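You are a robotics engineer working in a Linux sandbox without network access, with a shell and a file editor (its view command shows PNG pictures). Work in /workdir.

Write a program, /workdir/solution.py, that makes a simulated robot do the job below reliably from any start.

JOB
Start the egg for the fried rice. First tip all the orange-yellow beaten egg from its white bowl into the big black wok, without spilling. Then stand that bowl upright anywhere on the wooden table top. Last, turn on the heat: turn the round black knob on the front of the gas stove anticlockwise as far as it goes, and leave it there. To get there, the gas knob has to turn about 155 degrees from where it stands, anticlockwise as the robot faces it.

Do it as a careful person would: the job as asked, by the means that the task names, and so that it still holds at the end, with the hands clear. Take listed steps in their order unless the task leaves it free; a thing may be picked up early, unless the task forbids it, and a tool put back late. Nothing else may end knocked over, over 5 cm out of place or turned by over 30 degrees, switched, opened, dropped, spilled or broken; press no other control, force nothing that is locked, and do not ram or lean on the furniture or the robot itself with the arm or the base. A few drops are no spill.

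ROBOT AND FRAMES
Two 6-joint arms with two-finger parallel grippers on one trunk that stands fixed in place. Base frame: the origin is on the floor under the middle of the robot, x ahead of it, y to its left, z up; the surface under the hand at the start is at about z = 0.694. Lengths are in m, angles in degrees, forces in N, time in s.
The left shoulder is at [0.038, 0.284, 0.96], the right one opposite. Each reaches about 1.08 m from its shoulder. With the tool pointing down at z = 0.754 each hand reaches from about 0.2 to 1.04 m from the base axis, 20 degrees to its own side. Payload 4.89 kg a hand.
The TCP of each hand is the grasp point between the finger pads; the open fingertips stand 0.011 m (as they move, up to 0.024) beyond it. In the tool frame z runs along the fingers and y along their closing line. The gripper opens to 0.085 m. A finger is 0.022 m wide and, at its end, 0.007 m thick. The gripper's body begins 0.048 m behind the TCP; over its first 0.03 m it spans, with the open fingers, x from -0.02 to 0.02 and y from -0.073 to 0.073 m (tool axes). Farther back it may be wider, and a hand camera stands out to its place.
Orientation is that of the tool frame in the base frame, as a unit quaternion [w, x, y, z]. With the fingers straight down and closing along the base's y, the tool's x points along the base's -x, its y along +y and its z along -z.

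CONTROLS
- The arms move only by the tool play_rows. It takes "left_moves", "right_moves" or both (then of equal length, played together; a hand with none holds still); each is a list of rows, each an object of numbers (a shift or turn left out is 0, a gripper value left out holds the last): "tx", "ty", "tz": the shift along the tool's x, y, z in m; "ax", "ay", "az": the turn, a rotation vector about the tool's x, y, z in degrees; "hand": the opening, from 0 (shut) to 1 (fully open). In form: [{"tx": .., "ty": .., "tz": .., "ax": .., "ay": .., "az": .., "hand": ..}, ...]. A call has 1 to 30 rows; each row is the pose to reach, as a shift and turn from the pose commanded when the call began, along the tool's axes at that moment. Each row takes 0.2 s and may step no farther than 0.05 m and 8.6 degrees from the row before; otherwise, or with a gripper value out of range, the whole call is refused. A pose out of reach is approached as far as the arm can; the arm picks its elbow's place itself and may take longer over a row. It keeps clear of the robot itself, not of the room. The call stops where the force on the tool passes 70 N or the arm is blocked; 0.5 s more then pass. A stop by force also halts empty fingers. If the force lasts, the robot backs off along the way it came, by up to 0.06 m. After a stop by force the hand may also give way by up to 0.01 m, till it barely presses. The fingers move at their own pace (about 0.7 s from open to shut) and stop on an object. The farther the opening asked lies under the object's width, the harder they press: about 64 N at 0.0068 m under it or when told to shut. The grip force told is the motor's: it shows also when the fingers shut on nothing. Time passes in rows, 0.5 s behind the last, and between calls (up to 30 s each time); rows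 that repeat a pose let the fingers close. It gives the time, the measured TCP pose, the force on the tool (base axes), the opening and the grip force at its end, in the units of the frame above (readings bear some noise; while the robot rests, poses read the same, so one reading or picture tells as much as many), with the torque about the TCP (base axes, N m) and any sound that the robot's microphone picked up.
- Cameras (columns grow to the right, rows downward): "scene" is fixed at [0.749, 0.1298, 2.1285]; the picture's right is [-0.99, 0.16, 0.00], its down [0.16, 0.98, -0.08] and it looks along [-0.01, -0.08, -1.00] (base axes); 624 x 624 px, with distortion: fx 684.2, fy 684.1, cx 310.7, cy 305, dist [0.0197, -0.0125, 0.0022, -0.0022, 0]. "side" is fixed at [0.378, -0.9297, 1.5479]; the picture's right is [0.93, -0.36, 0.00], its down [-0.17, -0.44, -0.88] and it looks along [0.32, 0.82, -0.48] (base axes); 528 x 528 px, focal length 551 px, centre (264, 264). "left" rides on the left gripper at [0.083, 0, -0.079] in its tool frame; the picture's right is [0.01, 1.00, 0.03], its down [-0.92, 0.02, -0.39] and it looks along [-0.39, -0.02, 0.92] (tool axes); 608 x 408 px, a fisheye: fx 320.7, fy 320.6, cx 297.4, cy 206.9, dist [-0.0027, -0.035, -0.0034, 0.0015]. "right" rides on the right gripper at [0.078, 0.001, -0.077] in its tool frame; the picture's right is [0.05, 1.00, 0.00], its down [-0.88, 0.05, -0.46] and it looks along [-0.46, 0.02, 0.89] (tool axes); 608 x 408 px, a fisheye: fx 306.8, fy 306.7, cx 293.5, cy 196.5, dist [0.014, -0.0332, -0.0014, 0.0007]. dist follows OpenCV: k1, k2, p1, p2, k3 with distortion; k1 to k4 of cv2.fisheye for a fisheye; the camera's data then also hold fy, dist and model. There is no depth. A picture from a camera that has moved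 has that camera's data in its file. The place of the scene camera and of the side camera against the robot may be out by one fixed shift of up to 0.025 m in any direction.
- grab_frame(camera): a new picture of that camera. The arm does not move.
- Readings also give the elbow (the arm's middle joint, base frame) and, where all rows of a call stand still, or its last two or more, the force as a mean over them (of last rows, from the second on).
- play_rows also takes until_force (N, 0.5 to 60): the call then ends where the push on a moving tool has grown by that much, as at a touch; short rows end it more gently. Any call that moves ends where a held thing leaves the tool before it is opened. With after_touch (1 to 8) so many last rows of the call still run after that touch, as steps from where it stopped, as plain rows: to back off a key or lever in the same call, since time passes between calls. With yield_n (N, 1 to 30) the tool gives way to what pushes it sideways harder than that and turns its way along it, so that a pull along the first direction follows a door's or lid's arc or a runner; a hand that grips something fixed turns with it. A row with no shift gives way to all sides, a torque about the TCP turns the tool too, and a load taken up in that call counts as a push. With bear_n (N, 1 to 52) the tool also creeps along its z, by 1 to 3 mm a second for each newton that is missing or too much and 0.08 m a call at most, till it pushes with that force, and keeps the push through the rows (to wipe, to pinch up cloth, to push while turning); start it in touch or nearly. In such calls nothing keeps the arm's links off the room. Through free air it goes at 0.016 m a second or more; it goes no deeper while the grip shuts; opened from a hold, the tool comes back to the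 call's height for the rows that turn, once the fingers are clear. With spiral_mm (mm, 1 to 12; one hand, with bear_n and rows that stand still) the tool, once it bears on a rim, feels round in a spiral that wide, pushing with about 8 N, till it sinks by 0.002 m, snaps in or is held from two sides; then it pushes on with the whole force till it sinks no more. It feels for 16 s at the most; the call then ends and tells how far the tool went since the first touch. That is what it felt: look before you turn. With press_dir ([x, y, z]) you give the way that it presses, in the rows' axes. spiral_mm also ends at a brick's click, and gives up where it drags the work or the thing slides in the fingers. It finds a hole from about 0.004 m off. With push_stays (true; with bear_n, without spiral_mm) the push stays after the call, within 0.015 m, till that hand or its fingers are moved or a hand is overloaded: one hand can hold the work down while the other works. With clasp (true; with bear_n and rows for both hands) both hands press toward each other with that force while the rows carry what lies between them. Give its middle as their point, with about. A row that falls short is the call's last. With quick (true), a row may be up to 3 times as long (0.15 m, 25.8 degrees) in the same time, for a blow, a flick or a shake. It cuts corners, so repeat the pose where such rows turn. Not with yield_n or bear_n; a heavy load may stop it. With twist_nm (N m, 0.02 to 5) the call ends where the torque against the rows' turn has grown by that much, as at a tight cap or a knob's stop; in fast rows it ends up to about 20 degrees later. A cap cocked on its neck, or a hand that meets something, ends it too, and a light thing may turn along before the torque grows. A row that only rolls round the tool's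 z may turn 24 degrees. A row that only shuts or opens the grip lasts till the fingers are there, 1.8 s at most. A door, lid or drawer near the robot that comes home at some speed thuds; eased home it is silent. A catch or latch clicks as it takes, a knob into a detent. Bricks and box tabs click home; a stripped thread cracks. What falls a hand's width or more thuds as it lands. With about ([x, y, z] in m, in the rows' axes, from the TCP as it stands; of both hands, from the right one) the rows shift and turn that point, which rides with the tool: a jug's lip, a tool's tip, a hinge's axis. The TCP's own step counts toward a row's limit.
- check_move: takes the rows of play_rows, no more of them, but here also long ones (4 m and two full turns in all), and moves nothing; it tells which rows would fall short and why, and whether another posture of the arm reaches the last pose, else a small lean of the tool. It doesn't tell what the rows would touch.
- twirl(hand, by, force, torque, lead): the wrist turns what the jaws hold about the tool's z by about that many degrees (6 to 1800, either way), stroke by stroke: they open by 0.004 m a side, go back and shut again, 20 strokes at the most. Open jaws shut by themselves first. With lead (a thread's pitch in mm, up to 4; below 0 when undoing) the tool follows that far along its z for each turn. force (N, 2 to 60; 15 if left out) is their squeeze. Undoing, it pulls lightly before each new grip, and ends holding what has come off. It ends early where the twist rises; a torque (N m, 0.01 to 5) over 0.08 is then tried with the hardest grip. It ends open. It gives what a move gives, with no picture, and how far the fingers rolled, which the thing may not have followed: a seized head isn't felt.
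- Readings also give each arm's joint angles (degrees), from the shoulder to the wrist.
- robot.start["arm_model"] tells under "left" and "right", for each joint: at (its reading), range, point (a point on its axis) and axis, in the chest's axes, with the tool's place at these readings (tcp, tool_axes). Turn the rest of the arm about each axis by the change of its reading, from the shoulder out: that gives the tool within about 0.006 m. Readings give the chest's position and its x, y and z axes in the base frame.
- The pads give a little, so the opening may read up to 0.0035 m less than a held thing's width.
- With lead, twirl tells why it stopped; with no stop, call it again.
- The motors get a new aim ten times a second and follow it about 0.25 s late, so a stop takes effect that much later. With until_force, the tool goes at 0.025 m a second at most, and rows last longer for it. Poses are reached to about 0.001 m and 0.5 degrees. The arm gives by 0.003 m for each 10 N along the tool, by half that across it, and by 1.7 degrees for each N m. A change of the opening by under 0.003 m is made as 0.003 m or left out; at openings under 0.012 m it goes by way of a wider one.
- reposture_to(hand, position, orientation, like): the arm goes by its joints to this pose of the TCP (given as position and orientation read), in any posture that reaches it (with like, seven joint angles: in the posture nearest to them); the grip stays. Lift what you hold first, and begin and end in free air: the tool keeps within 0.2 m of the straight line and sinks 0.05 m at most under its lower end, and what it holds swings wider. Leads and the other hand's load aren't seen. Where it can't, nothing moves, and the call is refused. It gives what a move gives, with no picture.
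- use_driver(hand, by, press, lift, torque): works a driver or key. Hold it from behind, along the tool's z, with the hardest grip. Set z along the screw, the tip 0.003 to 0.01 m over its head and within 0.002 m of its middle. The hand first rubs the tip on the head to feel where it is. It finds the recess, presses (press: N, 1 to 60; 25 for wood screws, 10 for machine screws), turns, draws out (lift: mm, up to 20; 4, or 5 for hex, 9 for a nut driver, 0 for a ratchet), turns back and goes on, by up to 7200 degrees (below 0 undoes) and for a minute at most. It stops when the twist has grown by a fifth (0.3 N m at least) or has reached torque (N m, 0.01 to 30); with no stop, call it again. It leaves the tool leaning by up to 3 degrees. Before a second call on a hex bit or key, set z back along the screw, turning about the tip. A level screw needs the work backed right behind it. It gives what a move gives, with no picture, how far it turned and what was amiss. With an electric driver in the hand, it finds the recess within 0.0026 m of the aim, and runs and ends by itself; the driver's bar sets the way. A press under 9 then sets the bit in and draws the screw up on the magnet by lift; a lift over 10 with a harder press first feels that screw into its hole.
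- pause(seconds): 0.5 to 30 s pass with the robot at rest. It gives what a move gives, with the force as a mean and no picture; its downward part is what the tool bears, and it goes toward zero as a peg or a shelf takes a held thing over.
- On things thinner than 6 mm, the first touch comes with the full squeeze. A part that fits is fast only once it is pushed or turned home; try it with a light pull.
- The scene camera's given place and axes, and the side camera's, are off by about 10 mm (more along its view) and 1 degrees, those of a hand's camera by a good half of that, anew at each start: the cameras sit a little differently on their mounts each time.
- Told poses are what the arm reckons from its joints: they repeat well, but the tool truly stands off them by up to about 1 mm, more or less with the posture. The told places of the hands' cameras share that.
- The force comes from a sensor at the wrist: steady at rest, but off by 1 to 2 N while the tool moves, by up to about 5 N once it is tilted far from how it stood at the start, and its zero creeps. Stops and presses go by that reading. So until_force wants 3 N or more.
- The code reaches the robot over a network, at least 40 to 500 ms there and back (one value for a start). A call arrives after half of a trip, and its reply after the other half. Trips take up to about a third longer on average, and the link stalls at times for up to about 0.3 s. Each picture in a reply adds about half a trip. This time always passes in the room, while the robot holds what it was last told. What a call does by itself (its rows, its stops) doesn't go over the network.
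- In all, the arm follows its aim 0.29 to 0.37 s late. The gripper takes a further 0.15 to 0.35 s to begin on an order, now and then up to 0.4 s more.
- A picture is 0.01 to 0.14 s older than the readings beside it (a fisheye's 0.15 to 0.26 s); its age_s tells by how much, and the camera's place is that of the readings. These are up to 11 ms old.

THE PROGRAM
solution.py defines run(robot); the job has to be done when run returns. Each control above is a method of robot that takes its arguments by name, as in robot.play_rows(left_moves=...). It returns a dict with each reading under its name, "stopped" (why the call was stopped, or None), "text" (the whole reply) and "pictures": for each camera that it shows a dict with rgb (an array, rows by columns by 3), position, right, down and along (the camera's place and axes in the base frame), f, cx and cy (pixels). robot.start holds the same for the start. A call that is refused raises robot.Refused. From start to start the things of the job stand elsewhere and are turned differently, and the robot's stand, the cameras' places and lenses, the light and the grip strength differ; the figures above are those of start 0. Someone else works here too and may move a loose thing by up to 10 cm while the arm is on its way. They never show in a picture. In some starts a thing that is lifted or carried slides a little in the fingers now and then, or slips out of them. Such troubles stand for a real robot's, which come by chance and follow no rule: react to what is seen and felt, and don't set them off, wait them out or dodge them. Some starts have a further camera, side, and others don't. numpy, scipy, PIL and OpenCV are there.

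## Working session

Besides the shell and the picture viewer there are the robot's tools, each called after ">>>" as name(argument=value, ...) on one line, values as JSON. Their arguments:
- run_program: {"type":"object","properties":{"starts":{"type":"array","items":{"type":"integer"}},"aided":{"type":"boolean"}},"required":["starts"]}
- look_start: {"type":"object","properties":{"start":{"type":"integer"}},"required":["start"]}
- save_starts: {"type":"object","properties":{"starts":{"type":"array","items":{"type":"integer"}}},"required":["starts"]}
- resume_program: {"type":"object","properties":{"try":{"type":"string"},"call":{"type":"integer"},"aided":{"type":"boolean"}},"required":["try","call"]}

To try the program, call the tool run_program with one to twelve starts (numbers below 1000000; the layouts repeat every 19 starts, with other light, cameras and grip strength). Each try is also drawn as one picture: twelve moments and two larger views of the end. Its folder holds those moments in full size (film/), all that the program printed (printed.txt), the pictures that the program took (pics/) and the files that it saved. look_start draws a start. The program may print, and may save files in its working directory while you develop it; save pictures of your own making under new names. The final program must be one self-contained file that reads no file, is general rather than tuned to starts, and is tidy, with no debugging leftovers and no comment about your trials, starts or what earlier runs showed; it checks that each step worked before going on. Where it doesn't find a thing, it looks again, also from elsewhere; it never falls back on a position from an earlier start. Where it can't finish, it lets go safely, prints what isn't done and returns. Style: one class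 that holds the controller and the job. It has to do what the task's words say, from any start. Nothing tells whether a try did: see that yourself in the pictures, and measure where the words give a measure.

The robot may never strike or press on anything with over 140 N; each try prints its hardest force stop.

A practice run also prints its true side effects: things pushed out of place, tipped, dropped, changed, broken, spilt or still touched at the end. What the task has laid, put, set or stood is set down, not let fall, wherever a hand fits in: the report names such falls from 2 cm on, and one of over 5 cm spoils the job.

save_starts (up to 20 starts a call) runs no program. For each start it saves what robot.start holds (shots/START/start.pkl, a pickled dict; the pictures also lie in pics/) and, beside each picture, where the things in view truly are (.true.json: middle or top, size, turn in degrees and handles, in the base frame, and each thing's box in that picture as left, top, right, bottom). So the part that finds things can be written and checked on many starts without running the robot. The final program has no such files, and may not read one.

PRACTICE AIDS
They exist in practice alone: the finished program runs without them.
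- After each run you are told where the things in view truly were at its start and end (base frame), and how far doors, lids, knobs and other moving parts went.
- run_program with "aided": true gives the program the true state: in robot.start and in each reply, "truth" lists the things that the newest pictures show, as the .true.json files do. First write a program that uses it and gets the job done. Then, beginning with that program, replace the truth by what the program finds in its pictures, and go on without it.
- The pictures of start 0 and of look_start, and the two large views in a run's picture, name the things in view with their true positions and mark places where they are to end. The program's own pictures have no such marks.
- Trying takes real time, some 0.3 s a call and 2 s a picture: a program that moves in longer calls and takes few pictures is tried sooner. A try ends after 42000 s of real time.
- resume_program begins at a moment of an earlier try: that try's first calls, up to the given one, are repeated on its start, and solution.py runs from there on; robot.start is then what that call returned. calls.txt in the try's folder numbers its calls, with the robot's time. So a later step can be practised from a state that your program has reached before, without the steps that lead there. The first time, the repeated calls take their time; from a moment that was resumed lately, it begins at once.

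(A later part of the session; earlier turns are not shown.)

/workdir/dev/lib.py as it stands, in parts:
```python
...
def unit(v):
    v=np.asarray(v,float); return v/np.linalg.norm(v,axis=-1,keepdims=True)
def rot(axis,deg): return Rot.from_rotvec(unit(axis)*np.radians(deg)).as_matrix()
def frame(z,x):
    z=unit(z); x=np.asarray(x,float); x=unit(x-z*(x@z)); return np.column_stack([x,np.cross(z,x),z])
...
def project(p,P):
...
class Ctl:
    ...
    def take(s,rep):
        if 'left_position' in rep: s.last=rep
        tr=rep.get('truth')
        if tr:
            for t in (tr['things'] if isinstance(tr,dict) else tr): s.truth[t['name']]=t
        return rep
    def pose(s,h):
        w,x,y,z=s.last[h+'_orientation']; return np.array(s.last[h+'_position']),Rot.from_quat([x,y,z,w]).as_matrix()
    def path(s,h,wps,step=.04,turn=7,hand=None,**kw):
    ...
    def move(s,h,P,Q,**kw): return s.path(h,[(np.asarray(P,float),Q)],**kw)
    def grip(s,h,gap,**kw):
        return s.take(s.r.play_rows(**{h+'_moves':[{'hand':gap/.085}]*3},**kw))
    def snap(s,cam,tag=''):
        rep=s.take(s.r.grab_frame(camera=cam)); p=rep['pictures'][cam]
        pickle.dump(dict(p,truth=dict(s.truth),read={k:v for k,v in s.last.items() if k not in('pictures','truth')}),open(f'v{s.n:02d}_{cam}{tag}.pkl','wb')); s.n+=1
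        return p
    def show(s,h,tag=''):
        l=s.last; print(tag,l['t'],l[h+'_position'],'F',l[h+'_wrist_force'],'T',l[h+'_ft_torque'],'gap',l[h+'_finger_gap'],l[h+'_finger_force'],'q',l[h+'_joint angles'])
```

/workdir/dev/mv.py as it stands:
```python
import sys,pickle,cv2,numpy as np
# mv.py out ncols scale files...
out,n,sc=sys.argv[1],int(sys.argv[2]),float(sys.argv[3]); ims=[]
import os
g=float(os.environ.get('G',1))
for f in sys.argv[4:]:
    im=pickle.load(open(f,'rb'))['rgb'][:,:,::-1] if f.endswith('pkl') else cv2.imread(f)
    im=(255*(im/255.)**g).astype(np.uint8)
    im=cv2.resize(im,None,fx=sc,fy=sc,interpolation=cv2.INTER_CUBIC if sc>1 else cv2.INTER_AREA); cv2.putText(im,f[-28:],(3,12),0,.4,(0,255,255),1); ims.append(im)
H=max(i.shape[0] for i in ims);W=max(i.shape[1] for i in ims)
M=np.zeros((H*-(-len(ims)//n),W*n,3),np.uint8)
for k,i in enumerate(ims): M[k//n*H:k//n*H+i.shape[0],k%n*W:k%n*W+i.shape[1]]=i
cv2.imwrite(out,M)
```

```bash
cd /workdir/dev; cat > data.py <<'E'
import pickle,json,glob,numpy as np
def shot(i):
    s=pickle.load(open(f'/workdir/shots/{i}/start.pkl','rb')); th={}
    for f in glob.glob(f'/workdir/shots/{i}/pics/*.true.json'):
        for t in json.load(open(f))['things']: th[t['name']]=t
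    return s,th
E
cat > m2.py <<'E'
from lib import *; from data import *
for i in [0,19,1,20,5,24,13,32,17,36]:
    s,th=shot(i); b=th['white egg bowl'];w=th['wok'];k=th['gas knob']
    print(i,b['centre'],b['size'],w['centre'],w['size'],k['pivot'],k['now'],list(s['pictures']),s['left_position'],s['pictures']['scene']['position'])
for i in range(19):
    s,th=shot(i); b=th['white egg bowl'];w=th['wok'];k=th['gas knob']
    sc=w['size'][0]/.475; H=np.array(w['handles']); l=unit(H[0]-H[1]); n=np.cross(Z,l); K=np.array(k['pivot'])
    f=lambda P:np.round(np.array([(P-K)@n,(P-K)@l,(P-K)[2]])/sc,3)
    print(i,round(sc,3),round(b['foot_top_z'][0]/sc,3),'bowl',f(b['centre']),'wok',f(H.mean(0)),'robot',f(np.zeros(3))*sc, n.round(2),k['axis'])
def rect(p,o,a,b,ra,rb,res):
    A,B=np.meshgrid(np.arange(*ra,res),np.arange(*rb,res)); uv=project(p,o+A[...,None]*a+B[...,None]*b).astype(np.float32)
    return cv2.remap(p['rgb'],uv[...,0],uv[...,1],cv2.INTER_CUBIC)[:,:,::-1]
rows=[]
for dz,ra,rb,res in ((.178,(-.4,.25),(-.55,.1),.0016),(-.043,(-.9,.725),(-.8,.5),.004)):
  ims=[]
  for i in (0,2,17,9):
    s,th=shot(i);w=th['wok'];k=th['gas knob'];sc=w['size'][0]/.475; H=np.array(w['handles']); l=unit(H[0]-H[1]); n=np.cross(Z,l); K=np.array(k['pivot'])
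    im=rect(s['pictures']['scene'],K+Z*dz*sc,-l*sc,n*sc,ra,rb,res).copy()
    for a in np.arange(-1,1,.1):
        for b in np.arange(-1,1,.1): cv2.circle(im,(int(round((a-ra[0])/res)),int(round((b-rb[0])/res))),1 if abs(a)+abs(b)>.01 else 3,(0,255,0),-1)
    ims.append(im[:,:406])
  rows.append(np.hstack(ims))
cv2.imwrite('../pics/m1.png',np.vstack(rows))
E
python3 m2.py
```

```text
0 [0.565, 0.097, 0.723] [0.115, 0.112, 0.056] [0.918, 0.024, 0.871] [0.475, 0.423, 0.156] [0.698, -0.05, 0.737] 0.0 ['scene', 'right', 'left', 'side'] [0.4161, 0.2281, 1.2789] [0.749  0.1298 2.1285]
19 [0.565, 0.097, 0.723] [0.115, 0.112, 0.056] [0.918, 0.023, 0.871] [0.475, 0.423, 0.156] [0.698, -0.05, 0.737] 0.0 ['scene', 'right', 'left', 'side'] [0.3555, 0.1557, 1.2804] [ 0.7662 -0.3371  2.0831]
1 [0.477, 0.446, 0.74] [0.119, 0.116, 0.058] [0.88, -0.041, 0.894] [0.493, 0.439, 0.162] [0.646, -0.101, 0.755] 0.0 ['scene', 'right', 'left', 'side'] [0.3314, 0.2018, 1.3075] [0.8291 0.0485 2.1754]
20 [0.477, 0.447, 0.74] [0.119, 0.116, 0.058] [0.88, -0.041, 0.894] [0.493, 0.439, 0.162] [0.646, -0.1, 0.755] 0.0 ['scene', 'right', 'left', 'side'] [0.4741, 0.2987, 1.2661] [0.7025 0.0457 2.1879]
5 [0.425, 0.451, 0.843] [0.134, 0.13, 0.066] [0.854, -0.128, 1.016] [0.554, 0.494, 0.182] [0.592, -0.194, 0.86] 0.0 ['scene', 'right', 'left', 'side'] [0.3495, 0.1696, 1.3173] [0.6471 0.3325 2.1921]
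24 [0.425, 0.451, 0.843] [0.134, 0.13, 0.066] [0.854, -0.128, 1.016] [0.554, 0.494, 0.182] [0.592, -0.194, 0.86] 0.0 ['scene', 'right', 'left', 'side'] [0.3427, 0.1818, 1.3171] [ 0.6956 -0.166   2.198 ]
13 [0.721, 0.153, 0.719] [0.115, 0.112, 0.056] [0.914, -0.153, 0.868] [0.475, 0.423, 0.156] [0.701, -0.062, 0.734] 0.0 ['scene', 'right', 'left', 'side'] [0.4438, 0.1669, 1.2255] [0.9927 0.1052 2.1092]
32 [0.721, 0.153, 0.719] [0.115, 0.112, 0.056] [0.914, -0.153, 0.868] [0.475, 0.423, 0.156] [0.701, -0.062, 0.734] 0.0 ['scene', 'right', 'left', 'side'] [0.4586, 0.1191, 1.1848] [ 0.8109 -0.1222  2.1388]
17 [0.365, 0.507, 0.739] [0.117, 0.114, 0.057] [0.858, 0.098, 0.89] [0.483, 0.431, 0.159] [0.64, 0.007, 0.754] 0.0 ['scene', 'right', 'left', 'side'] [0.4343, 0.3539, 1.2627] [0.5409 0.5139 2.092 ]
36 [0.365, 0.507, 0.739] [0.117, 0.114, 0.057] [0.858, 0.098, 0.89] [0.483, 0.431, 0.159] [0.64, 0.007, 0.754] 0.0 ['scene', 'right', 'left', 'side'] [0.4239, 0.3671, 1.2311] [ 0.8851 -0.2192  2.1217]
0 1.0 0.694 bowl [ 0.127  0.152 -0.014] wok [-0.194  0.067  0.205] robot [ 0.696  0.076 -0.737] [-1.   -0.04  0.  ] [-1.0, -0.03, 0.0]
1 1.038 0.684 bowl [ 0.182  0.521 -0.014] wok [-0.194  0.067  0.205] robot [ 0.64972211  0.07888    -0.75454947] [-1.    0.04  0.  ] [-1.0, 0.04, 0.0]
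2 1.011 0.691 bowl [ 0.225  0.505 -0.015] wok [-0.194  0.067  0.205] robot [ 0.69423158  0.05456842 -0.74071579] [-1.    0.08  0.  ] [-1.0, 0.08, 0.0]
3 1.006 0.695 bowl [ 0.132  0.538 -0.014] wok [-0.194  0.066  0.205] robot [ 0.66014316  0.07949895 -0.74064842] [-0.99  0.12  0.  ] [-0.99, 0.12, 0.0]
4 1.143 0.696 bowl [ 0.159  0.252 -0.015] wok [-0.194  0.066  0.205] robot [ 0.65960211  0.14060842 -0.84479368] [-1.    0.08  0.  ] [-1.0, 0.08, 0.0]
5 1.166 0.694 bowl [ 0.165  0.547 -0.015] wok [-0.194  0.066  0.205] robot [ 0.59948632  0.17261474 -0.85957474] [-1.    0.04  0.  ] [-1.0, 0.04, 0.0]
6 1.051 0.689 bowl [ 0.126  0.316 -0.014] wok [-0.193  0.067  0.205] robot [ 0.67548842  0.10400211 -0.76898526] [-1.    0.05  0.  ] [-1.0, 0.05, 0.0]
7 1.128 0.693 bowl [ 0.202  0.219 -0.014] wok [-0.194  0.066  0.205] robot [ 0.6432      0.11961263 -0.83051789] [-1.    0.01  0.  ] [-1.0, 0.01, 0.0]
8 1.109 0.701 bowl [ 0.215  0.515 -0.014] wok [-0.194  0.066  0.205] robot [ 0.72892421  0.07988211 -0.82544842] [-1.    0.08  0.  ] [-1.0, 0.09, 0.0]
9 1.021 0.698 bowl [ 0.209  0.144 -0.015] wok [-0.193  0.066  0.205] robot [ 0.67185263  0.08678947 -0.7566    ] [-1.   -0.07  0.  ] [-1.0, -0.07, 0.0]
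10 1.122 0.69 bowl [ 0.116  0.203 -0.014] wok [-0.194  0.067  0.205] robot [ 0.69233895  0.11669895 -0.82250316] [-1.    0.03  0.  ] [-1.0, 0.03, 0.0]
11 1.019 0.702 bowl [ 0.146  0.548 -0.015] wok [-0.194  0.067  0.205] robot [ 0.68575158  0.05909895 -0.75809684] [-1.   -0.05  0.  ] [-1.0, -0.04, 0.0]
12 1.023 0.684 bowl [ 0.218  0.34  -0.014] wok [-0.193  0.066  0.206] robot [ 0.73974316  0.05627368 -0.74281263] [-1.    0.09  0.  ] [-1.0, 0.1, 0.0]
13 1.0 0.691 bowl [ 0.122  0.178 -0.015] wok [-0.193  0.067  0.205] robot [ 0.58  -0.399 -0.734] [-0.77  0.64  0.  ] [-0.77, 0.64, 0.0]
14 1.006 0.697 bowl [ 0.188  0.271 -0.015] wok [-0.194  0.066  0.205] robot [ 0.63096     0.09157474 -0.74366737] [-1.   -0.04  0.  ] [-1.0, -0.04, 0.0]
15 1.141 0.695 bowl [ 0.191  0.436 -0.014] wok [-0.194  0.067  0.205] robot [ 0.64811789  0.12323368 -0.84095579] [-0.99 -0.1   0.  ] [-1.0, -0.1, 0.0]
16 1.036 0.688 bowl [ 0.153  0.228 -0.014] wok [-0.194  0.067  0.206] robot [ 0.64633263  0.08286316 -0.75716211] [-0.99 -0.12  0.  ] [-0.99, -0.12, 0.0]
17 1.017 0.698 bowl [ 0.217  0.518 -0.015] wok [-0.194  0.067  0.205] robot [ 0.63756     0.06202737 -0.75449684] [-0.99 -0.11  0.  ] [-0.99, -0.1, 0.0]
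18 1.158 0.698 bowl [ 0.221  0.487 -0.015] wok [-0.194  0.067  0.205] robot [ 0.65073684  0.07873684 -0.85684211] [-1.    0.09  0.  ] [-1.0, 0.1, 0.0]
```

View /workdir/pics/m1.png

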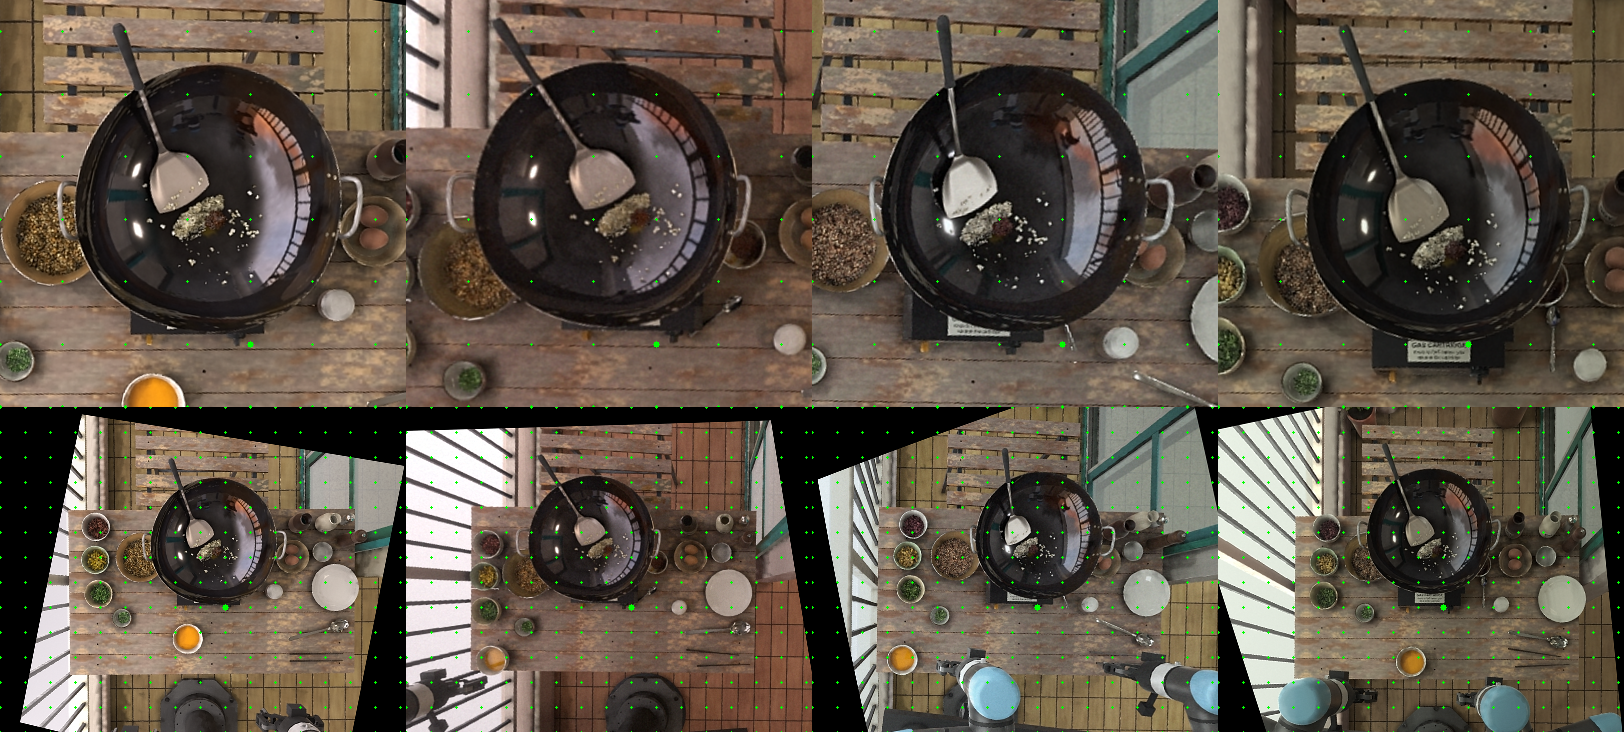

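```bash
cd /workdir/dev; cat > m3.py <<'E'
from lib import *; from data import *
def rect(p,o,a,b,ra,rb,res):
    A,B=np.meshgrid(np.arange(*ra,res),np.arange(*rb,res)); uv=project(p,o+A[...,None]*a+B[...,None]*b).astype(np.float32)
    return cv2.remap(p['rgb'],uv[...,0],uv[...,1],cv2.INTER_LINEAR)[:,:,::-1]
V=[]
for i,c in ((0,'side'),(17,'side'),(14,'side'),(8,'scene'),(2,'scene'),(17,'left'),(11,'left'),(15,'scene'),(10,'scene'),(1,'side')):
    s,th=shot(i);w=th['wok'];k=th['gas knob'];sc=w['size'][0]/.475; H=np.array(w['handles']); l=unit(H[0]-H[1]); n=np.cross(Z,l); K=np.array(k['pivot'])
    V.append((s['pictures'][c],K,l*sc,n*sc,Z*sc))
best=[]
for d in np.arange(.6,1.1,.01):
    G=[]
    for p,K,l,n,z in V:
        g=rect(p,K+l*d,-n,-z,(-.5,.5),(-.7,.3),.004).mean(2); m=cv2.erode((g>0).astype(np.uint8),np.ones((21,21))); g=(cv2.GaussianBlur(g,(0,0),2.5)-cv2.GaussianBlur(g,(0,0),8))*m; G.append(g)
    G=np.array(G); best.append(((G.sum(0)**2).sum()/(G**2).sum(),d))
print([(round(a,2),round(b,2)) for a,b in map(lambda t:map(float,t),sorted(best)[::-1][:8])]); d=max(best)[1]
ims=[]
for p,K,l,n,z in V[:3]+V[-1:]:
    im=rect(p,K+l*d,-n,-z,(-.8,.5),(-.9,.3),.004).copy()
    for a in range(0,325,25):
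        for b in range(0,300,25): cv2.circle(im,(a,b),1,(0,255,0),-1)
    ims.append(im)
cv2.imwrite('../pics/m1.png',np.hstack(ims))
E
python3 m3.py; python3 - <<'E'
import cv2
a=cv2.imread('/workdir/runs/002_start0/pics/008_side.png')[150:450,0:330]; b=cv2.imread('/workdir/shots/0/pics/000_side.png')[0:300,0:200]
cv2.imwrite('/workdir/pics/m2.png',cv2.resize(cv2.hconcat([a,b]),None,fx=2,fy=2,interpolation=cv2.INTER_CUBIC))
E
```

```text
[(1.86, 0.65), (1.85, 0.64), (1.72, 0.66), (1.69, 0.63), (1.65, 0.7), (1.64, 0.69), (1.61, 0.71), (1.59, 0.68)]
```

View /workdir/pics/m1.png

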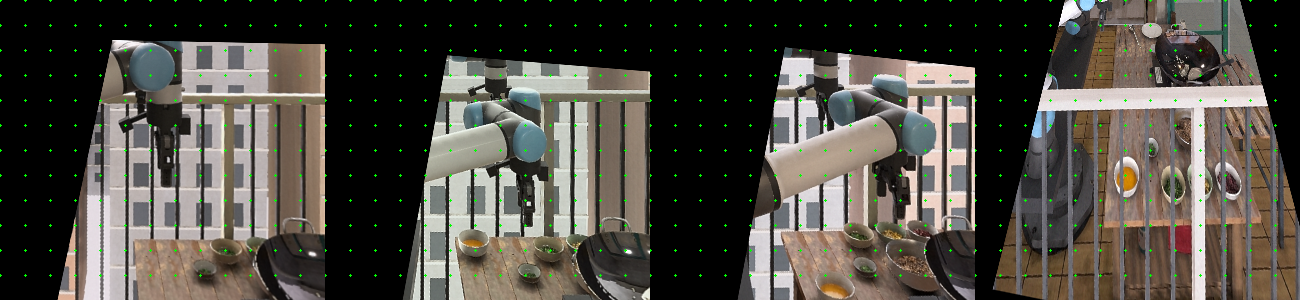

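View /workdir/pics/m2.png

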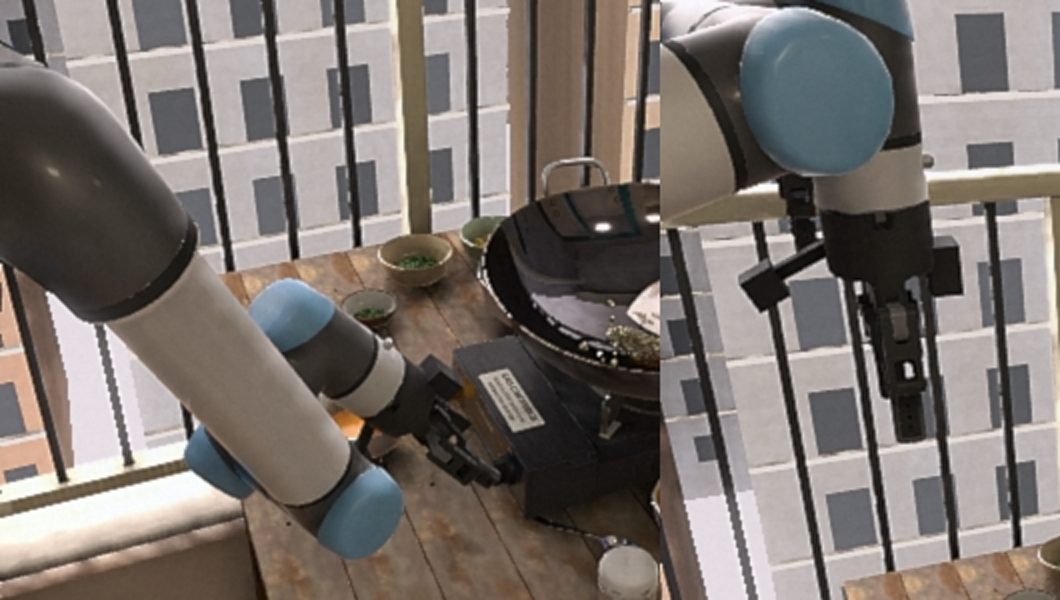

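```bash
cd /workdir/dev; cat > e2.py <<'E'
def run(robot):
    c=Ctl(robot)
    k=c.truth['gas knob']; K=np.array(k['pivot']); n=unit(k['axis']); l=np.cross(n,Z)
    b=c.truth['white egg bowl']; B=np.array(b['centre']); tz=b['foot_top_z'][0]; B[2]=b['foot_top_z'][1]; rad=np.mean(b['size'][:2])/2
    w=c.truth['wok']; W=np.array(w['centre']); s=w['size'][0]/.475; W[2]=w['foot_top_z'][1]-.03*s
    D=frame(-Z,[-1,0,0])
    c.move('right',[.45,-.38,tz+.5],D)
    c.move('right',W+[-.22,-.3,.17],frame([.5,.9,-.35],-Z)); c.show('right')
    e=rot(Z,-40)@-l; t=np.cross(Z,e); lam=8; tau=18
    wv=rot(t,lam)@Z; m=rot(t,lam)@e; z=-(np.cos(np.radians(tau))*wv+np.sin(np.radians(tau))*t); R=frame(z,-t)
    G=B+e*(rad-.002)+z*(.018-.024)
    def st(tag):
        c.show('left',tag); c.snap('left'); b=c.truth['white egg bowl']; print('    ',b, [x for x in c.last['text'].split('\n') if not x.startswith(('left','right','chest','t:'))])
    c.move('left',G-z*.1,R,hand=.03/.085); st('pre')
    c.move('left',G,R,until_force=6); st('down')
    c.grip('left',0); st('shut')
    c.move('left',G+Z*.03,R,step=.005); st('lift')
    rel=R.T@(B-G)
    def at(C,Q): return (C-Q@R@rel,Q@R)
    o=unit((-z)*[1,1,0]); 
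    away=unit((W-[.06,.29,0])*[1,1,0]); yaw=np.degrees(np.arctan2(np.cross(o,away)[2],o@away)); print('yaw',yaw)
    Y=rot(Z,yaw); lip=W-away*.06+Z*.10
    C0=B.copy(); C0[2]=lip[2]; C0[0]-=.04
    c.path('left',[at(C0,np.eye(3)),at(lip+away*rad,Y)],step=.015,turn=4); st('over'); c.snap('right')
    ax=np.cross(away,Z)
    def tip(a):
        Q=rot(ax,a); return at(lip-Z*.05*min(1,a/50)+Q@away*rad,Q@Y)
    prev=0
    for a in (30,45,60,75,90,105,118):
        c.path('left',[tip(x) for x in np.linspace(prev,a,7)[1:]]); prev=a; st(f'tip{a}'); c.snap('right')
    c.take(robot.pause(seconds=3)); st('wait'); c.snap('right'); c.snap('side')
    c.path('left',[tip(x) for x in np.linspace(prev,0,21)[1:]]); st('back')
    c.path('left',[at(C0,np.eye(3)),at(B+Z*.015,np.eye(3))],step=.03); st('above')
    c.path('left',[at(B-Z*.015,np.eye(3))],step=.002,until_force=4); st('touch')
    c.grip('left',.025); st('open')
    c.move('left',G-z*.1,R); st('end'); c.snap('scene'); c.snap('right')
E
cat lib.py e2.py > ../solution.py
```

```text
(no output)
```

>>> run_program(starts=[0], aided=true)

```text
start 0: the program ran to its end; ended at 74 s after 51 calls; force stops 0; side effects: none; picture: runs/004_start0/film.png
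truly, at the start (base frame, m): white egg bowl middle [0.565, 0.097, 0.723], turned 32.0 degrees; wok middle [0.918, 0.024, 0.871], turned -88.0 degrees; gas knob middle [0.69, -0.05, 0.737], turned to 0.0 degrees (shut 0.0, open 160.0)
truly, at the end (base frame, m): white egg bowl middle [0.561, 0.099, 0.723], turned 38.0 degrees; wok middle [0.918, 0.024, 0.871], turned -88.0 degrees; gas knob middle [0.69, -0.05, 0.737], turned to 0.0 degrees (shut 0.0, open 160.0); cartridge bay lid middle [0.738, 0.022, 0.772], turned to -0.0 degrees (shut 0.0, open 105.0); cartridge lock slider middle [0.714, 0.109, 0.734], slid to 0.0218 (shut 0.0, open 0.022); teaspoon middle [0.751, -0.137, 0.701], turned -51.0 degrees; dial middle [0.755, -0.234, 0.739], turned to 0.0 degrees (shut 0.0, open 355.0); kitchen timer middle [0.755, -0.234, 0.71], turned -47.0 degrees; gas stove middle [0.869, 0.029, 0.756], turned -88.0 degrees; brown dish middle [0.636, 0.355, 0.71], turned -93.0 degrees; blue paste bowl middle [0.865, -0.168, 0.718], turned -56.0 degrees; egg middle [0.879, -0.301, 0.72], turned 169.0 degrees; beige egg dish middle [0.891, -0.299, 0.713], turned -88.0 degrees; egg middle [0.919, -0.299, 0.72], turned 169.0 degrees; steel rice bowl middle [0.869, 0.282, 0.734], turned -135.0 degrees; serving spoon middle [0.603, -0.419, 0.704], turned -72.0 degrees
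truly, parts that move: gas knob turns from 0 (shut) to 160 (open) degrees: 0 at the start, 0 to 0 on the way, 0 at the end; dial turns from 0 (shut) to 355 (open) degrees: 0 at the start, 0 to 0 on the way, 0 at the end; light switch rocker turns from -7 (shut) to 7 (open) degrees: 7 at the start, 7 to 7 on the way, 7 at the end; cartridge bay lid turns from 0 (shut) to 105 (open) degrees: -0 at the start, -0 to -0 on the way, -0 at the end; cartridge lock slider slides from 0 (shut) to 22 (open) mm: 22.1 at the start, 21.8 to 22.1 on the way, 21.8 at the end
 bowl', 'centre': [0.875, 0.034, 1.029], 'size': [0.115, 0.112, 0.056], 'yaw': 68.0, 'tilt': 105, 'foot_top_z': [0.961, 1.098]} []
tip118 48.8 [0.8047, 0.0061, 1.0386] F [1.1, -4.7, -3.0] T [-0.24, -0.03, 0.5] gap 0.0043 60.6 q [21.1, 56.7, 0.0, 80.8, 236.0, 93.9, 23.9]
     {'name': 'white egg bowl', 'centre': [0.862, 0.038, 1.032], 'size': [0.115, 0.112, 0.056], 'yaw': 67.0, 'tilt': 118, 'foot_top_z': [0.964, 1.1]} []
wait 53.5 [0.8048, 0.0062, 1.0383] F [0.7, -4.4, -3.1] T [-0.24, -0.02, 0.48] gap 0.0043 60.7 q [21.1, 56.7, 0.0, 80.8, 236.1, 93.9, 23.9]
     {'name': 'white egg bowl', 'centre': [0.862, 0.038, 1.032], 'size': [0.115, 0.112, 0.056], 'yaw': 67.0, 'tilt': 118, 'foot_top_z': [0.963, 1.1]} []
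back 59.1 [0.9024, -0.0235, 1.036] F [1.0, -0.4, -0.6] T [0.03, 0.26, -0.02] gap 0.0043 60.9 q [19.9, 68.9, 0.0, 3.4, 91.2, 90.8, 26.9]
     {'name': 'white egg bowl', 'centre': [0.918, 0.021, 0.99], 'size': [0.115, 0.112, 0.056], 'yaw': 78.0, 'tilt': 39, 'foot_top_z': [0.927, 1.054]} []
above 65.1 [0.5314, 0.0541, 0.7721] F [-0.2, 1.2, -1.6] T [-0.19, 0.06, 0.02] gap 0.0043 60.3 q [29.0, 39.3, 0.0, 92.2, 114.7, 100.2, -6.6]
     {'name': 'white egg bowl', 'centre': [0.56, 0.1, 0.735], 'size': [0.115, 0.112, 0.056], 'yaw': 37.0, 'tilt': 3, 'foot_top_z': [0.703, 0.766]} []
STOP stopped in row 9 (left hand): the force on the tool changed by as much as was asked; the commanded pose now lies on the row's line, as far along as the tool got
touch 68.2 [0.532, 0.0528, 0.7598] F [0.2, 1.0, -0.9] T [-0.08, -0.02, -0.01] gap 0.0043 60.2 q [29.2, 40.5, 0.0, 92.2, 116.0, 100.5, -6.3]
     {'name': 'white egg bowl', 'centre': [0.561, 0.099, 0.724], 'size': [0.115, 0.112, 0.056], 'yaw': 37.0, 'tilt': 2, 'foot_top_z': [0.693, 0.755]} ["stopped in row 9 (left hand): the force on the tool changed by as much as was asked; the commanded pose now lies on the row's line, as far along as the tool got"]
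open 70.8 [0.5323, 0.0537, 0.7602] F [-0.6, 0.9, -0.5] T [-0.06, -0.02, -0.02] gap 0.0248 0.1 q [29.1, 40.5, 0.0, 92.3, 116.1, 100.5, -6.4]
     {'name': 'white egg bowl', 'centre': [0.561, 0.099, 0.723], 'size': [0.115, 0.112, 0.056], 'yaw': 38.0, 'tilt': 0, 'foot_top_z': [0.695, 0.751]} []
end 72.8 [0.5474, 0.0223, 0.8509] F [-0.2, 0.7, -0.4] T [-0.02, 0.03, -0.01] gap 0.0248 0.0 q [30.8, 36.8, 0.0, 82.5, 102.4, 100.0, -4.8]
     {'name': 'white egg bowl', 'centre': [0.561, 0.099, 0.723], 'size': [0.115, 0.112, 0.056], 'yaw': 38.0, 'tilt': 0, 'foot_top_z': [0.695, 0.751]} []
```

```bash
cd /workdir; sed "s/'name': 'white egg bowl', //; s/'size': [^]]*\], //" runs/004_start0/printed.txt | head -28 | cut -c1-170; cd runs/004_start0; python3 ../../dev/mv.py ../../pics/m1.png 4 0.66 v0[0-35]*.pkl v0[6-9]*.pkl v1[0-57]*.pkl v2[01]*.pkl v27* v29*
```

```text
 5.8 [0.6986, -0.2758, 1.0901] F [-1.0, -1.3, 2.1] T [-0.03, 0.14, -0.03] gap 0.0851 0.2 q [-20.7, 15.1, 0.0, 112.6, 150.4, 20.8, -66.1]
pre 9.3 [0.5476, 0.0224, 0.8498] F [-0.2, 0.7, -0.3] T [-0.04, 0.03, 0.02] gap 0.0304 0.0 q [30.8, 37.0, 0.0, 82.4, 102.1, 99.9, -4.8]
     {'centre': [0.565, 0.097, 0.723], 'yaw': 32.0, 'tilt': 0, 'foot_top_z': [0.694, 0.751]} []
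down 14.7 [0.5323, 0.0526, 0.7574] F [-0.3, 1.2, -0.6] T [-0.09, 0.01, 0.0] gap 0.0304 0.0 q [29.2, 40.9, 0.0, 92.1, 116.1, 100.3, -6.3]
     {'centre': [0.565, 0.097, 0.723], 'yaw': 32.0, 'tilt': 0, 'foot_top_z': [0.694, 0.751]} []
shut 17.2 [0.5324, 0.0525, 0.7578] F [-0.2, 1.2, 1.7] T [0.14, -0.24, -0.03] gap 0.005 60.7 q [29.3, 40.8, 0.0, 92.2, 116.2, 100.6, -6.1]
     {'centre': [0.561, 0.099, 0.723], 'yaw': 37.0, 'tilt': 1, 'foot_top_z': [0.694, 0.752]} []
lift 19.8 [0.5311, 0.0526, 0.7854] F [-0.7, 0.5, -3.5] T [-0.07, 0.04, -0.04] gap 0.0043 60.6 q [29.1, 38.2, 0.0, 91.6, 113.0, 100.1, -6.4]
     {'centre': [0.56, 0.098, 0.748], 'yaw': 36.0, 'tilt': 3, 'foot_top_z': [0.717, 0.779]} []
yaw 44.24392734698927
over 28.7 [0.7176, 0.0098, 1.0261] F [-1.3, 1.1, -2.6] T [-0.25, -0.11, 0.02] gap 0.0043 60.9 q [23.6, 64.5, 0.0, 4.0, 50.0, 94.9, 10.9]
     {'centre': [0.726, 0.063, 0.989], 'yaw': 60.0, 'tilt': 3, 'foot_top_z': [0.957, 1.02]} []
tip30 30.7 [0.7186, 0.0097, 1.0254] F [-1.0, 1.3, -2.7] T [-0.27, -0.08, 0.04] gap 0.0043 60.6 q [23.5, 65.6, 0.0, 1.8, 49.0, 94.9, 10.9]
     {'centre': [0.727, 0.063, 0.988], 'yaw': 60.0, 'tilt': 3, 'foot_top_z': [0.957, 1.02]} []
tip45 32.7 [0.7387, 0.0074, 1.0259] F [-0.5, 1.1, -2.8] T [-0.24, -0.04, 0.02] gap 0.0043 60.9 q [22.9, 66.0, 0.0, 1.2, 52.7, 94.2, 12.3]
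     {'centre': [0.748, 0.059, 0.987], 'yaw': 62.0, 'tilt': 5, 'foot_top_z': [0.952, 1.023]} []
tip60 36.8 [0.8791, -0.0164, 1.0415] F [0.9, -2.2, -2.0] T [0.16, 0.2, 0.1] gap 0.0043 60.9 q [20.2, 46.2, 0.0, 57.3, 143.4, 91.8, 27.0]
     {'centre': [0.911, 0.023, 1.0], 'yaw': 75.0, 'tilt': 60, 'foot_top_z': [0.93, 1.07]} []
tip75 39.8 [0.8606, -0.011, 1.0492] F [1.0, -3.5, -2.1] T [0.22, 0.22, 0.34] gap 0.0043 60.8 q [20.7, 43.1, 0.0, 72.1, 170.9, 93.1, 26.2]
     {'centre': [0.902, 0.025, 1.015], 'yaw': 72.0, 'tilt': 76, 'foot_top_z': [0.946, 1.083]} []
tip90 42.8 [0.8397, -0.0044, 1.0502] F [0.6, -4.3, -2.1] T [0.12, 0.15, 0.45] gap 0.0043 61.1 q [20.8, 44.5, 0.0, 80.7, 195.5, 93.3, 26.0]
     {'centre': [0.889, 0.029, 1.023], 'yaw': 70.0, 'tilt': 90, 'foot_top_z': [0.959, 1.087]} []
tip105 45.8 [0.8211, 0.0012, 1.0458] F [0.7, -4.8, -3.4] T [-0.09, -0.06, 0.53] gap 0.0043 60.4 q [21.0, 49.9, 0.0, 83.2, 218.2, 93.9, 24.6]
     {'centre': [0.875, 0.034, 1.029], 'yaw': 68.0, 'tilt': 105, 'foot_top_z': [0.961, 1.098]} []
tip118 48.8 [0.8047, 0.0061, 1.0386] F [1.1, -4.7, -3.0] T [-0.24, -0.03, 0.5] gap 0.0043 60.6 q [21.1, 56.7, 0.0, 80.8, 236.0, 93.9, 23.9]
     {'centre': [0.862, 0.038, 1.032], 'yaw': 67.0, 'tilt': 118, 'foot_top_z': [0.964, 1.1]} []
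wait 53.5 [0.8048, 0.0062, 1.0383] F [0.7, -4.4, -3.1] T [-0.24, -0.02, 0.48] gap 0.0043 60.7 q [21.1, 56.7, 0.0, 80.8, 236.1, 93.9, 23.9]
     {'centre': [0.862, 0.038, 1.032], 'yaw': 67.0, 'tilt': 118, 'foot_top_z': [0.963, 1.1]} []
```

View /workdir/pics/m1.png

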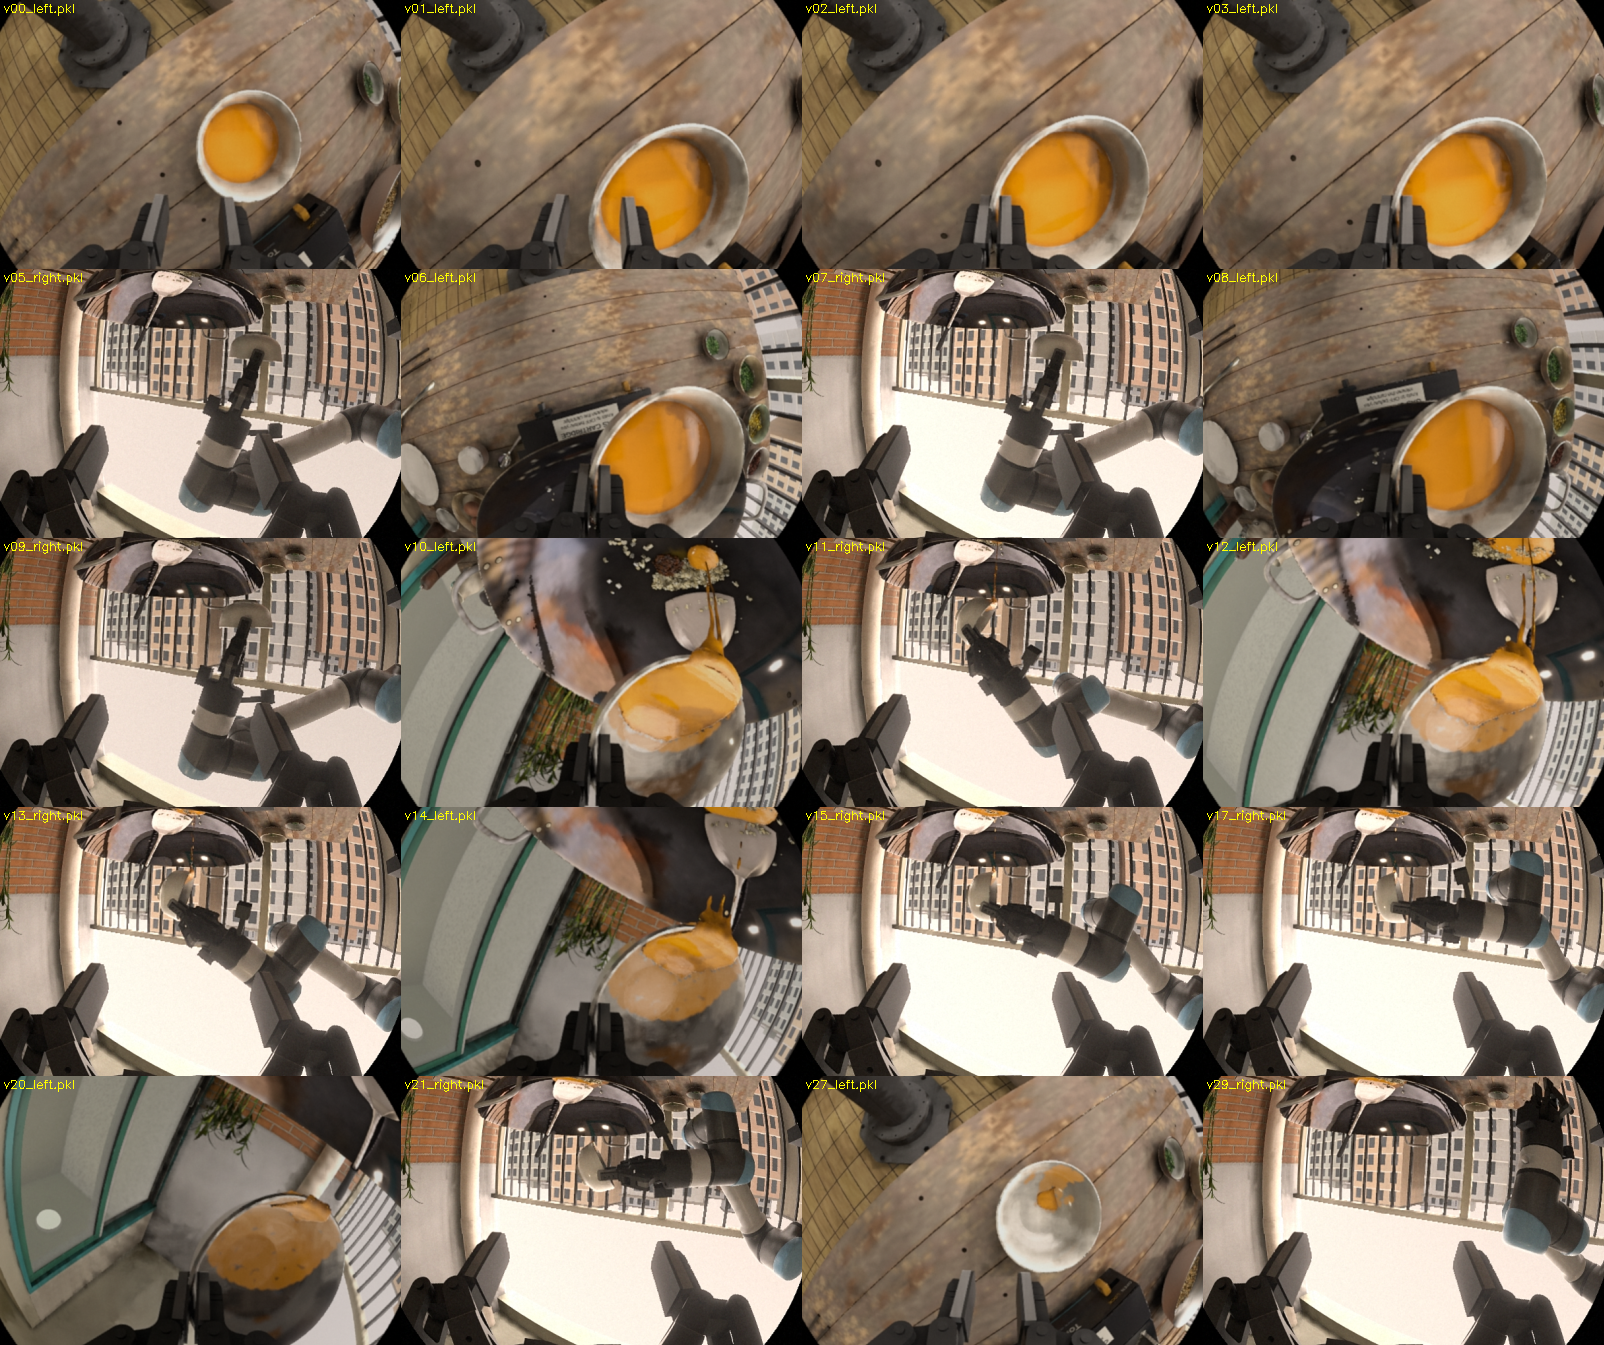

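```bash
cd /workdir/dev; cat > e3.py <<'E'
def run(robot):
    c=Ctl(robot); h='right'
    k=c.truth['gas knob']; K=np.array(k['pivot']); w=c.truth['wok']; s=w['size'][0]/.475
    H=np.array(w['handles']); l=unit(H[0]-H[1]); n=np.cross(Z,l)
    al=np.radians(55); R0=frame(-n*np.cos(al)-Z*np.sin(al),n); P0=n*(.025+.009*s)+Z*.012
    def at(roll,back=0):
        Q=rot(n,roll); return K+Q@P0+n*back,Q@R0
    def st(tag,pic=True):
        if pic: c.snap(h)
        L=c.last; F=np.array(L[h+'_wrist_force']);T=np.array(L[h+'_ft_torque']);p,R=c.pose(h)
        T=T+np.cross(p-K,F); A=np.array([n,l,Z])
        print(tag,L['t'],'F',(A@F).round(1),'T',(A@T).round(2),'roll',round(Rot.from_matrix(R@R0.T).as_rotvec(degrees=True)@n,1),'gap',L[h+'_finger_gap'],L[h+'_finger_force'],'knob',c.truth['gas knob']['now'],np.round(L[h+'_joint angles']), [x for x in L['text'].split('\n') if not x.startswith(('left','right','chest','t:','stopped'))])
    c.move(h,at(0,.1)[0]+Z*.1,R0)
    for a,b,gap,wid in ((0,45,.03,.008),(-45,45,.052,.032),(-45,-10,.03,.008)):
        c.path(h,[at(a,.025)],hand=gap/.085); st('pre')
        c.path(h,[at(a)],until_force=6); st('in')
        c.grip(h,wid*s-.002); st('shut')
        for x in np.linspace(a,b,4)[1:]:
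            p,R=c.pose(h); r0=Rot.from_matrix(R@R0.T).as_rotvec(degrees=True)@n
            rep=c.path(h,[at(y) for y in np.linspace(r0,x,11)[1:]],twist_nm=.4); st('turn')
            if rep['stopped']: break
        p,R=c.pose(h)
        c.grip(h,gap); st('open')
        c.move(h,p+n*.025,R)
        c.path(h,[at(0,.025)])
    st('end')
E
cat lib.py e3.py > ../solution.py
```

```text
(no output)
```

>>> run_program(starts=[2], aided=true)

```text
start 2: the program ran to its end; ended at 81 s after 50 calls; force stops 0; side effects: none; picture: runs/005_start2/film.png
truly, at the start (base frame, m): white egg bowl middle [0.5, 0.421, 0.726], turned 20.0 degrees; wok middle [0.918, -0.056, 0.876], turned -95.0 degrees; gas knob middle [0.68, -0.104, 0.741], turned to 0.0 degrees (shut 0.0, open 160.0)
truly, at the end (base frame, m): white egg bowl middle [0.5, 0.421, 0.726], turned 20.0 degrees; wok middle [0.918, -0.056, 0.876], turned -95.0 degrees; wooden table top [0.742, -0.055, 0.698], turned -95.0 degrees; gas knob middle [0.68, -0.104, 0.741], turned to 160.0 degrees (shut 0.0, open 160.0); cartridge bay lid middle [0.736, -0.037, 0.776], turned to -0.0 degrees (shut 0.0, open 105.0); teaspoon middle [0.709, -0.175, 0.704], turned -59.0 degrees; cartridge lock slider middle [0.722, 0.057, 0.737], slid to 0.0191 (shut 0.0, open 0.022); dial middle [0.657, -0.318, 0.742], turned to 0.0 degrees (shut 0.0, open 355.0); kitchen timer middle [0.657, -0.318, 0.714], turned -151.0 degrees; blue paste bowl middle [0.842, -0.24, 0.721], turned -91.0 degrees; gas stove middle [0.868, -0.045, 0.76], turned -95.0 degrees; egg middle [0.84, -0.377, 0.724], turned 163.0 degrees; chopstick middle [0.465, -0.438, 0.701], turned -100.0 degrees; beige egg dish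 middle [0.854, -0.377, 0.717], turned -95.0 degrees; egg middle [0.882, -0.381, 0.724], turned 163.0 degrees; steel rice bowl middle [0.827, 0.245, 0.738], turned -140.0 degrees
truly, parts that move: gas knob turns from 0 (shut) to 160 (open) degrees: 0 at the start, 0 to 160 on the way, 160 at the end; cartridge bay lid turns from 0 (shut) to 105 (open) degrees: -0 at the start, -0 to -0 on the way, -0 at the end; cartridge lock slider slides from 0 (shut) to 22 (open) mm: 20.8 at the start, 19.1 to 20.8 on the way, 19.1 at the end; dial turns from 0 (shut) to 355 (open) degrees: 0 at the start, 0 to 0 on the way, 0 at the end
02] roll 14.5 gap 0.0084 22.6 knob 14.0 [ 27.  47.   0. 105. 178. 118.  20.] []
turn 18.7 F [0.2 1.9 3.6] T [-0.32  0.28 -0.01] roll 30.3 gap 0.0084 21.8 knob 29.8 [ 31.  50.   0.  99. 168. 132.  18.] []
turn 22.1 F [-1.   6.   5.2] T [-0.23  0.39 -0.37] roll 44.9 gap 0.0084 21.6 knob 44.5 [ 34.  55.   0.  93. 157. 144.  19.] []
open 24.9 F [-1.5  0.1  1.7] T [-0.16  0.33 -0.14] roll 44.9 gap 0.0301 0.1 knob 44.5 [ 34.  55.   0.  93. 157. 144.  19.] []
pre 31.4 F [ 0.1  0.1 -0.1] T [ 0.02  0.03 -0.04] roll -44.9 gap 0.0521 0.0 knob 44.5 [  6.  55.   0. 122. 226.  63.  38.] []
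in 33.8 F [-0.   1.2 -0.1] T [ 0.13  0.05 -0.16] roll -44.8 gap 0.0521 0.1 knob 44.5 [  6.  55.   0. 118. 222.  62.  38.] []
shut 37.1 F [0.3 1.2 0.2] T [ 0.11 -0.02 -0.12] roll -45.2 gap 0.0335 17.3 knob 44.5 [  6.  55.   0. 118. 222.  62.  38.] []
turn 41.2 F [ 1.  -1.6 -4. ] T [-0.2  -0.02  0.14] roll -15.0 gap 0.0335 17.5 knob 74.7 [ 16.  46.   0. 115. 200.  90.  25.] ['heard: click']
turn 44.8 F [ 0.9 -1.3 -5.5] T [-0.17 -0.05  0.11] roll 15.1 gap 0.0335 17.3 knob 104.7 [ 27.  47.   0. 105. 178. 119.  20.] []
turn 48.2 F [ 1.9 -3.2 -6.5] T [-0.36 -0.01  0.04] roll 44.7 gap 0.0335 17.5 knob 134.1 [ 34.  54.   0.  93. 157. 144.  19.] []
open 51.8 F [-0.2 -0.9  1.8] T [-0.25  0.22  0.1 ] roll 44.7 gap 0.0524 0.1 knob 134.1 [ 34.  54.   0.  93. 157. 144.  19.] []
pre 58.1 F [ 0.2 -0.  -0.7] T [-0.04 -0.05 -0.03] roll -44.9 gap 0.0304 0.1 knob 134.1 [  6.  55.   0. 122. 225.  63.  38.] []
in 60.5 F [ 0.1 -0.1 -0.4] T [-0.03  0.01 -0.01] roll -44.9 gap 0.0304 0.1 knob 134.1 [  6.  55.   0. 118. 222.  62.  38.] []
shut 64.2 F [ 1.  -0.9 -0.8] T [-0.1   0.02 -0.05] roll -45.0 gap 0.0084 32.7 knob 134.5 [  6.  55.   0. 118. 222.  62.  38.] []
turn 67.6 F [-1.1 -0.4 -5.6] T [-0.01  0.01 -0.17] roll -33.1 gap 0.0084 32.8 knob 146.6 [ 10.  50.   0. 118. 212.  73.  32.] []
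turn 71.3 F [ -1.7  -1.  -10.4] T [-0.16 -0.12  0.07] roll -21.8 gap 0.0084 32.9 knob 157.9 [ 14.  47.   0. 117. 204.  84.  28.] []
STOP stopped in row 5 (right hand): the torque grew by the amount asked; the commanded pose is now the measured one
turn 73.4 F [ 0.6 -3.6 -5.4] T [-0.13 -0.13  0.06] roll -19.6 gap 0.0084 33.5 knob 160.0 [ 15.  47.   0. 116. 202.  86.  27.] []
open 77.1 F [-0.3 -1.1  0.1] T [-0.11  0.09  0.14] roll -19.2 gap 0.0301 0.1 knob 160.0 [ 15.  47.   0. 116. 202.  87.  27.] []
end 80.3 F [ 1.2 -0.9  0.8] T [-0.1  -0.02  0.11] roll -0.4 gap 0.0301 0.1 knob 160.0 [ 23.  44.   0. 114. 191. 105.  23.] []
```

```bash
cd /workdir/runs/005_start2; head -4 printed.txt; G=0.7 python3 ../../dev/mv.py ../../pics/m1.png 3 0.85 v00* v02* v07* v09* v12* v14* v16* v19* v21*
```

```text
pre 5.6 F [-0.5 -0.6  1. ] T [-0.07  0.23  0.08] roll 0.1 gap 0.0301 0.0 knob 0.0 [ 23.  45.   0. 114. 191. 106.  23.] []
in 8.0 F [ 0.6 -0.2  0.5] T [-0.01  0.01  0.03] roll 0.1 gap 0.0301 0.1 knob 0.0 [ 22.  46.   0. 111. 189. 105.  22.] []
shut 11.2 F [-0.  -0.6  0.4] T [-0.07  0.1   0.05] roll 0.0 gap 0.0084 21.8 knob 0.0 [ 22.  45.   0. 111. 188. 105.  22.] []
turn 15.4 F [0.1 3.1 3.7] T [-0.22  0.13 -0.02] roll 14.5 gap 0.0084 22.6 knob 14.0 [ 27.  47.   0. 105. 178. 118.  20.] []
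```

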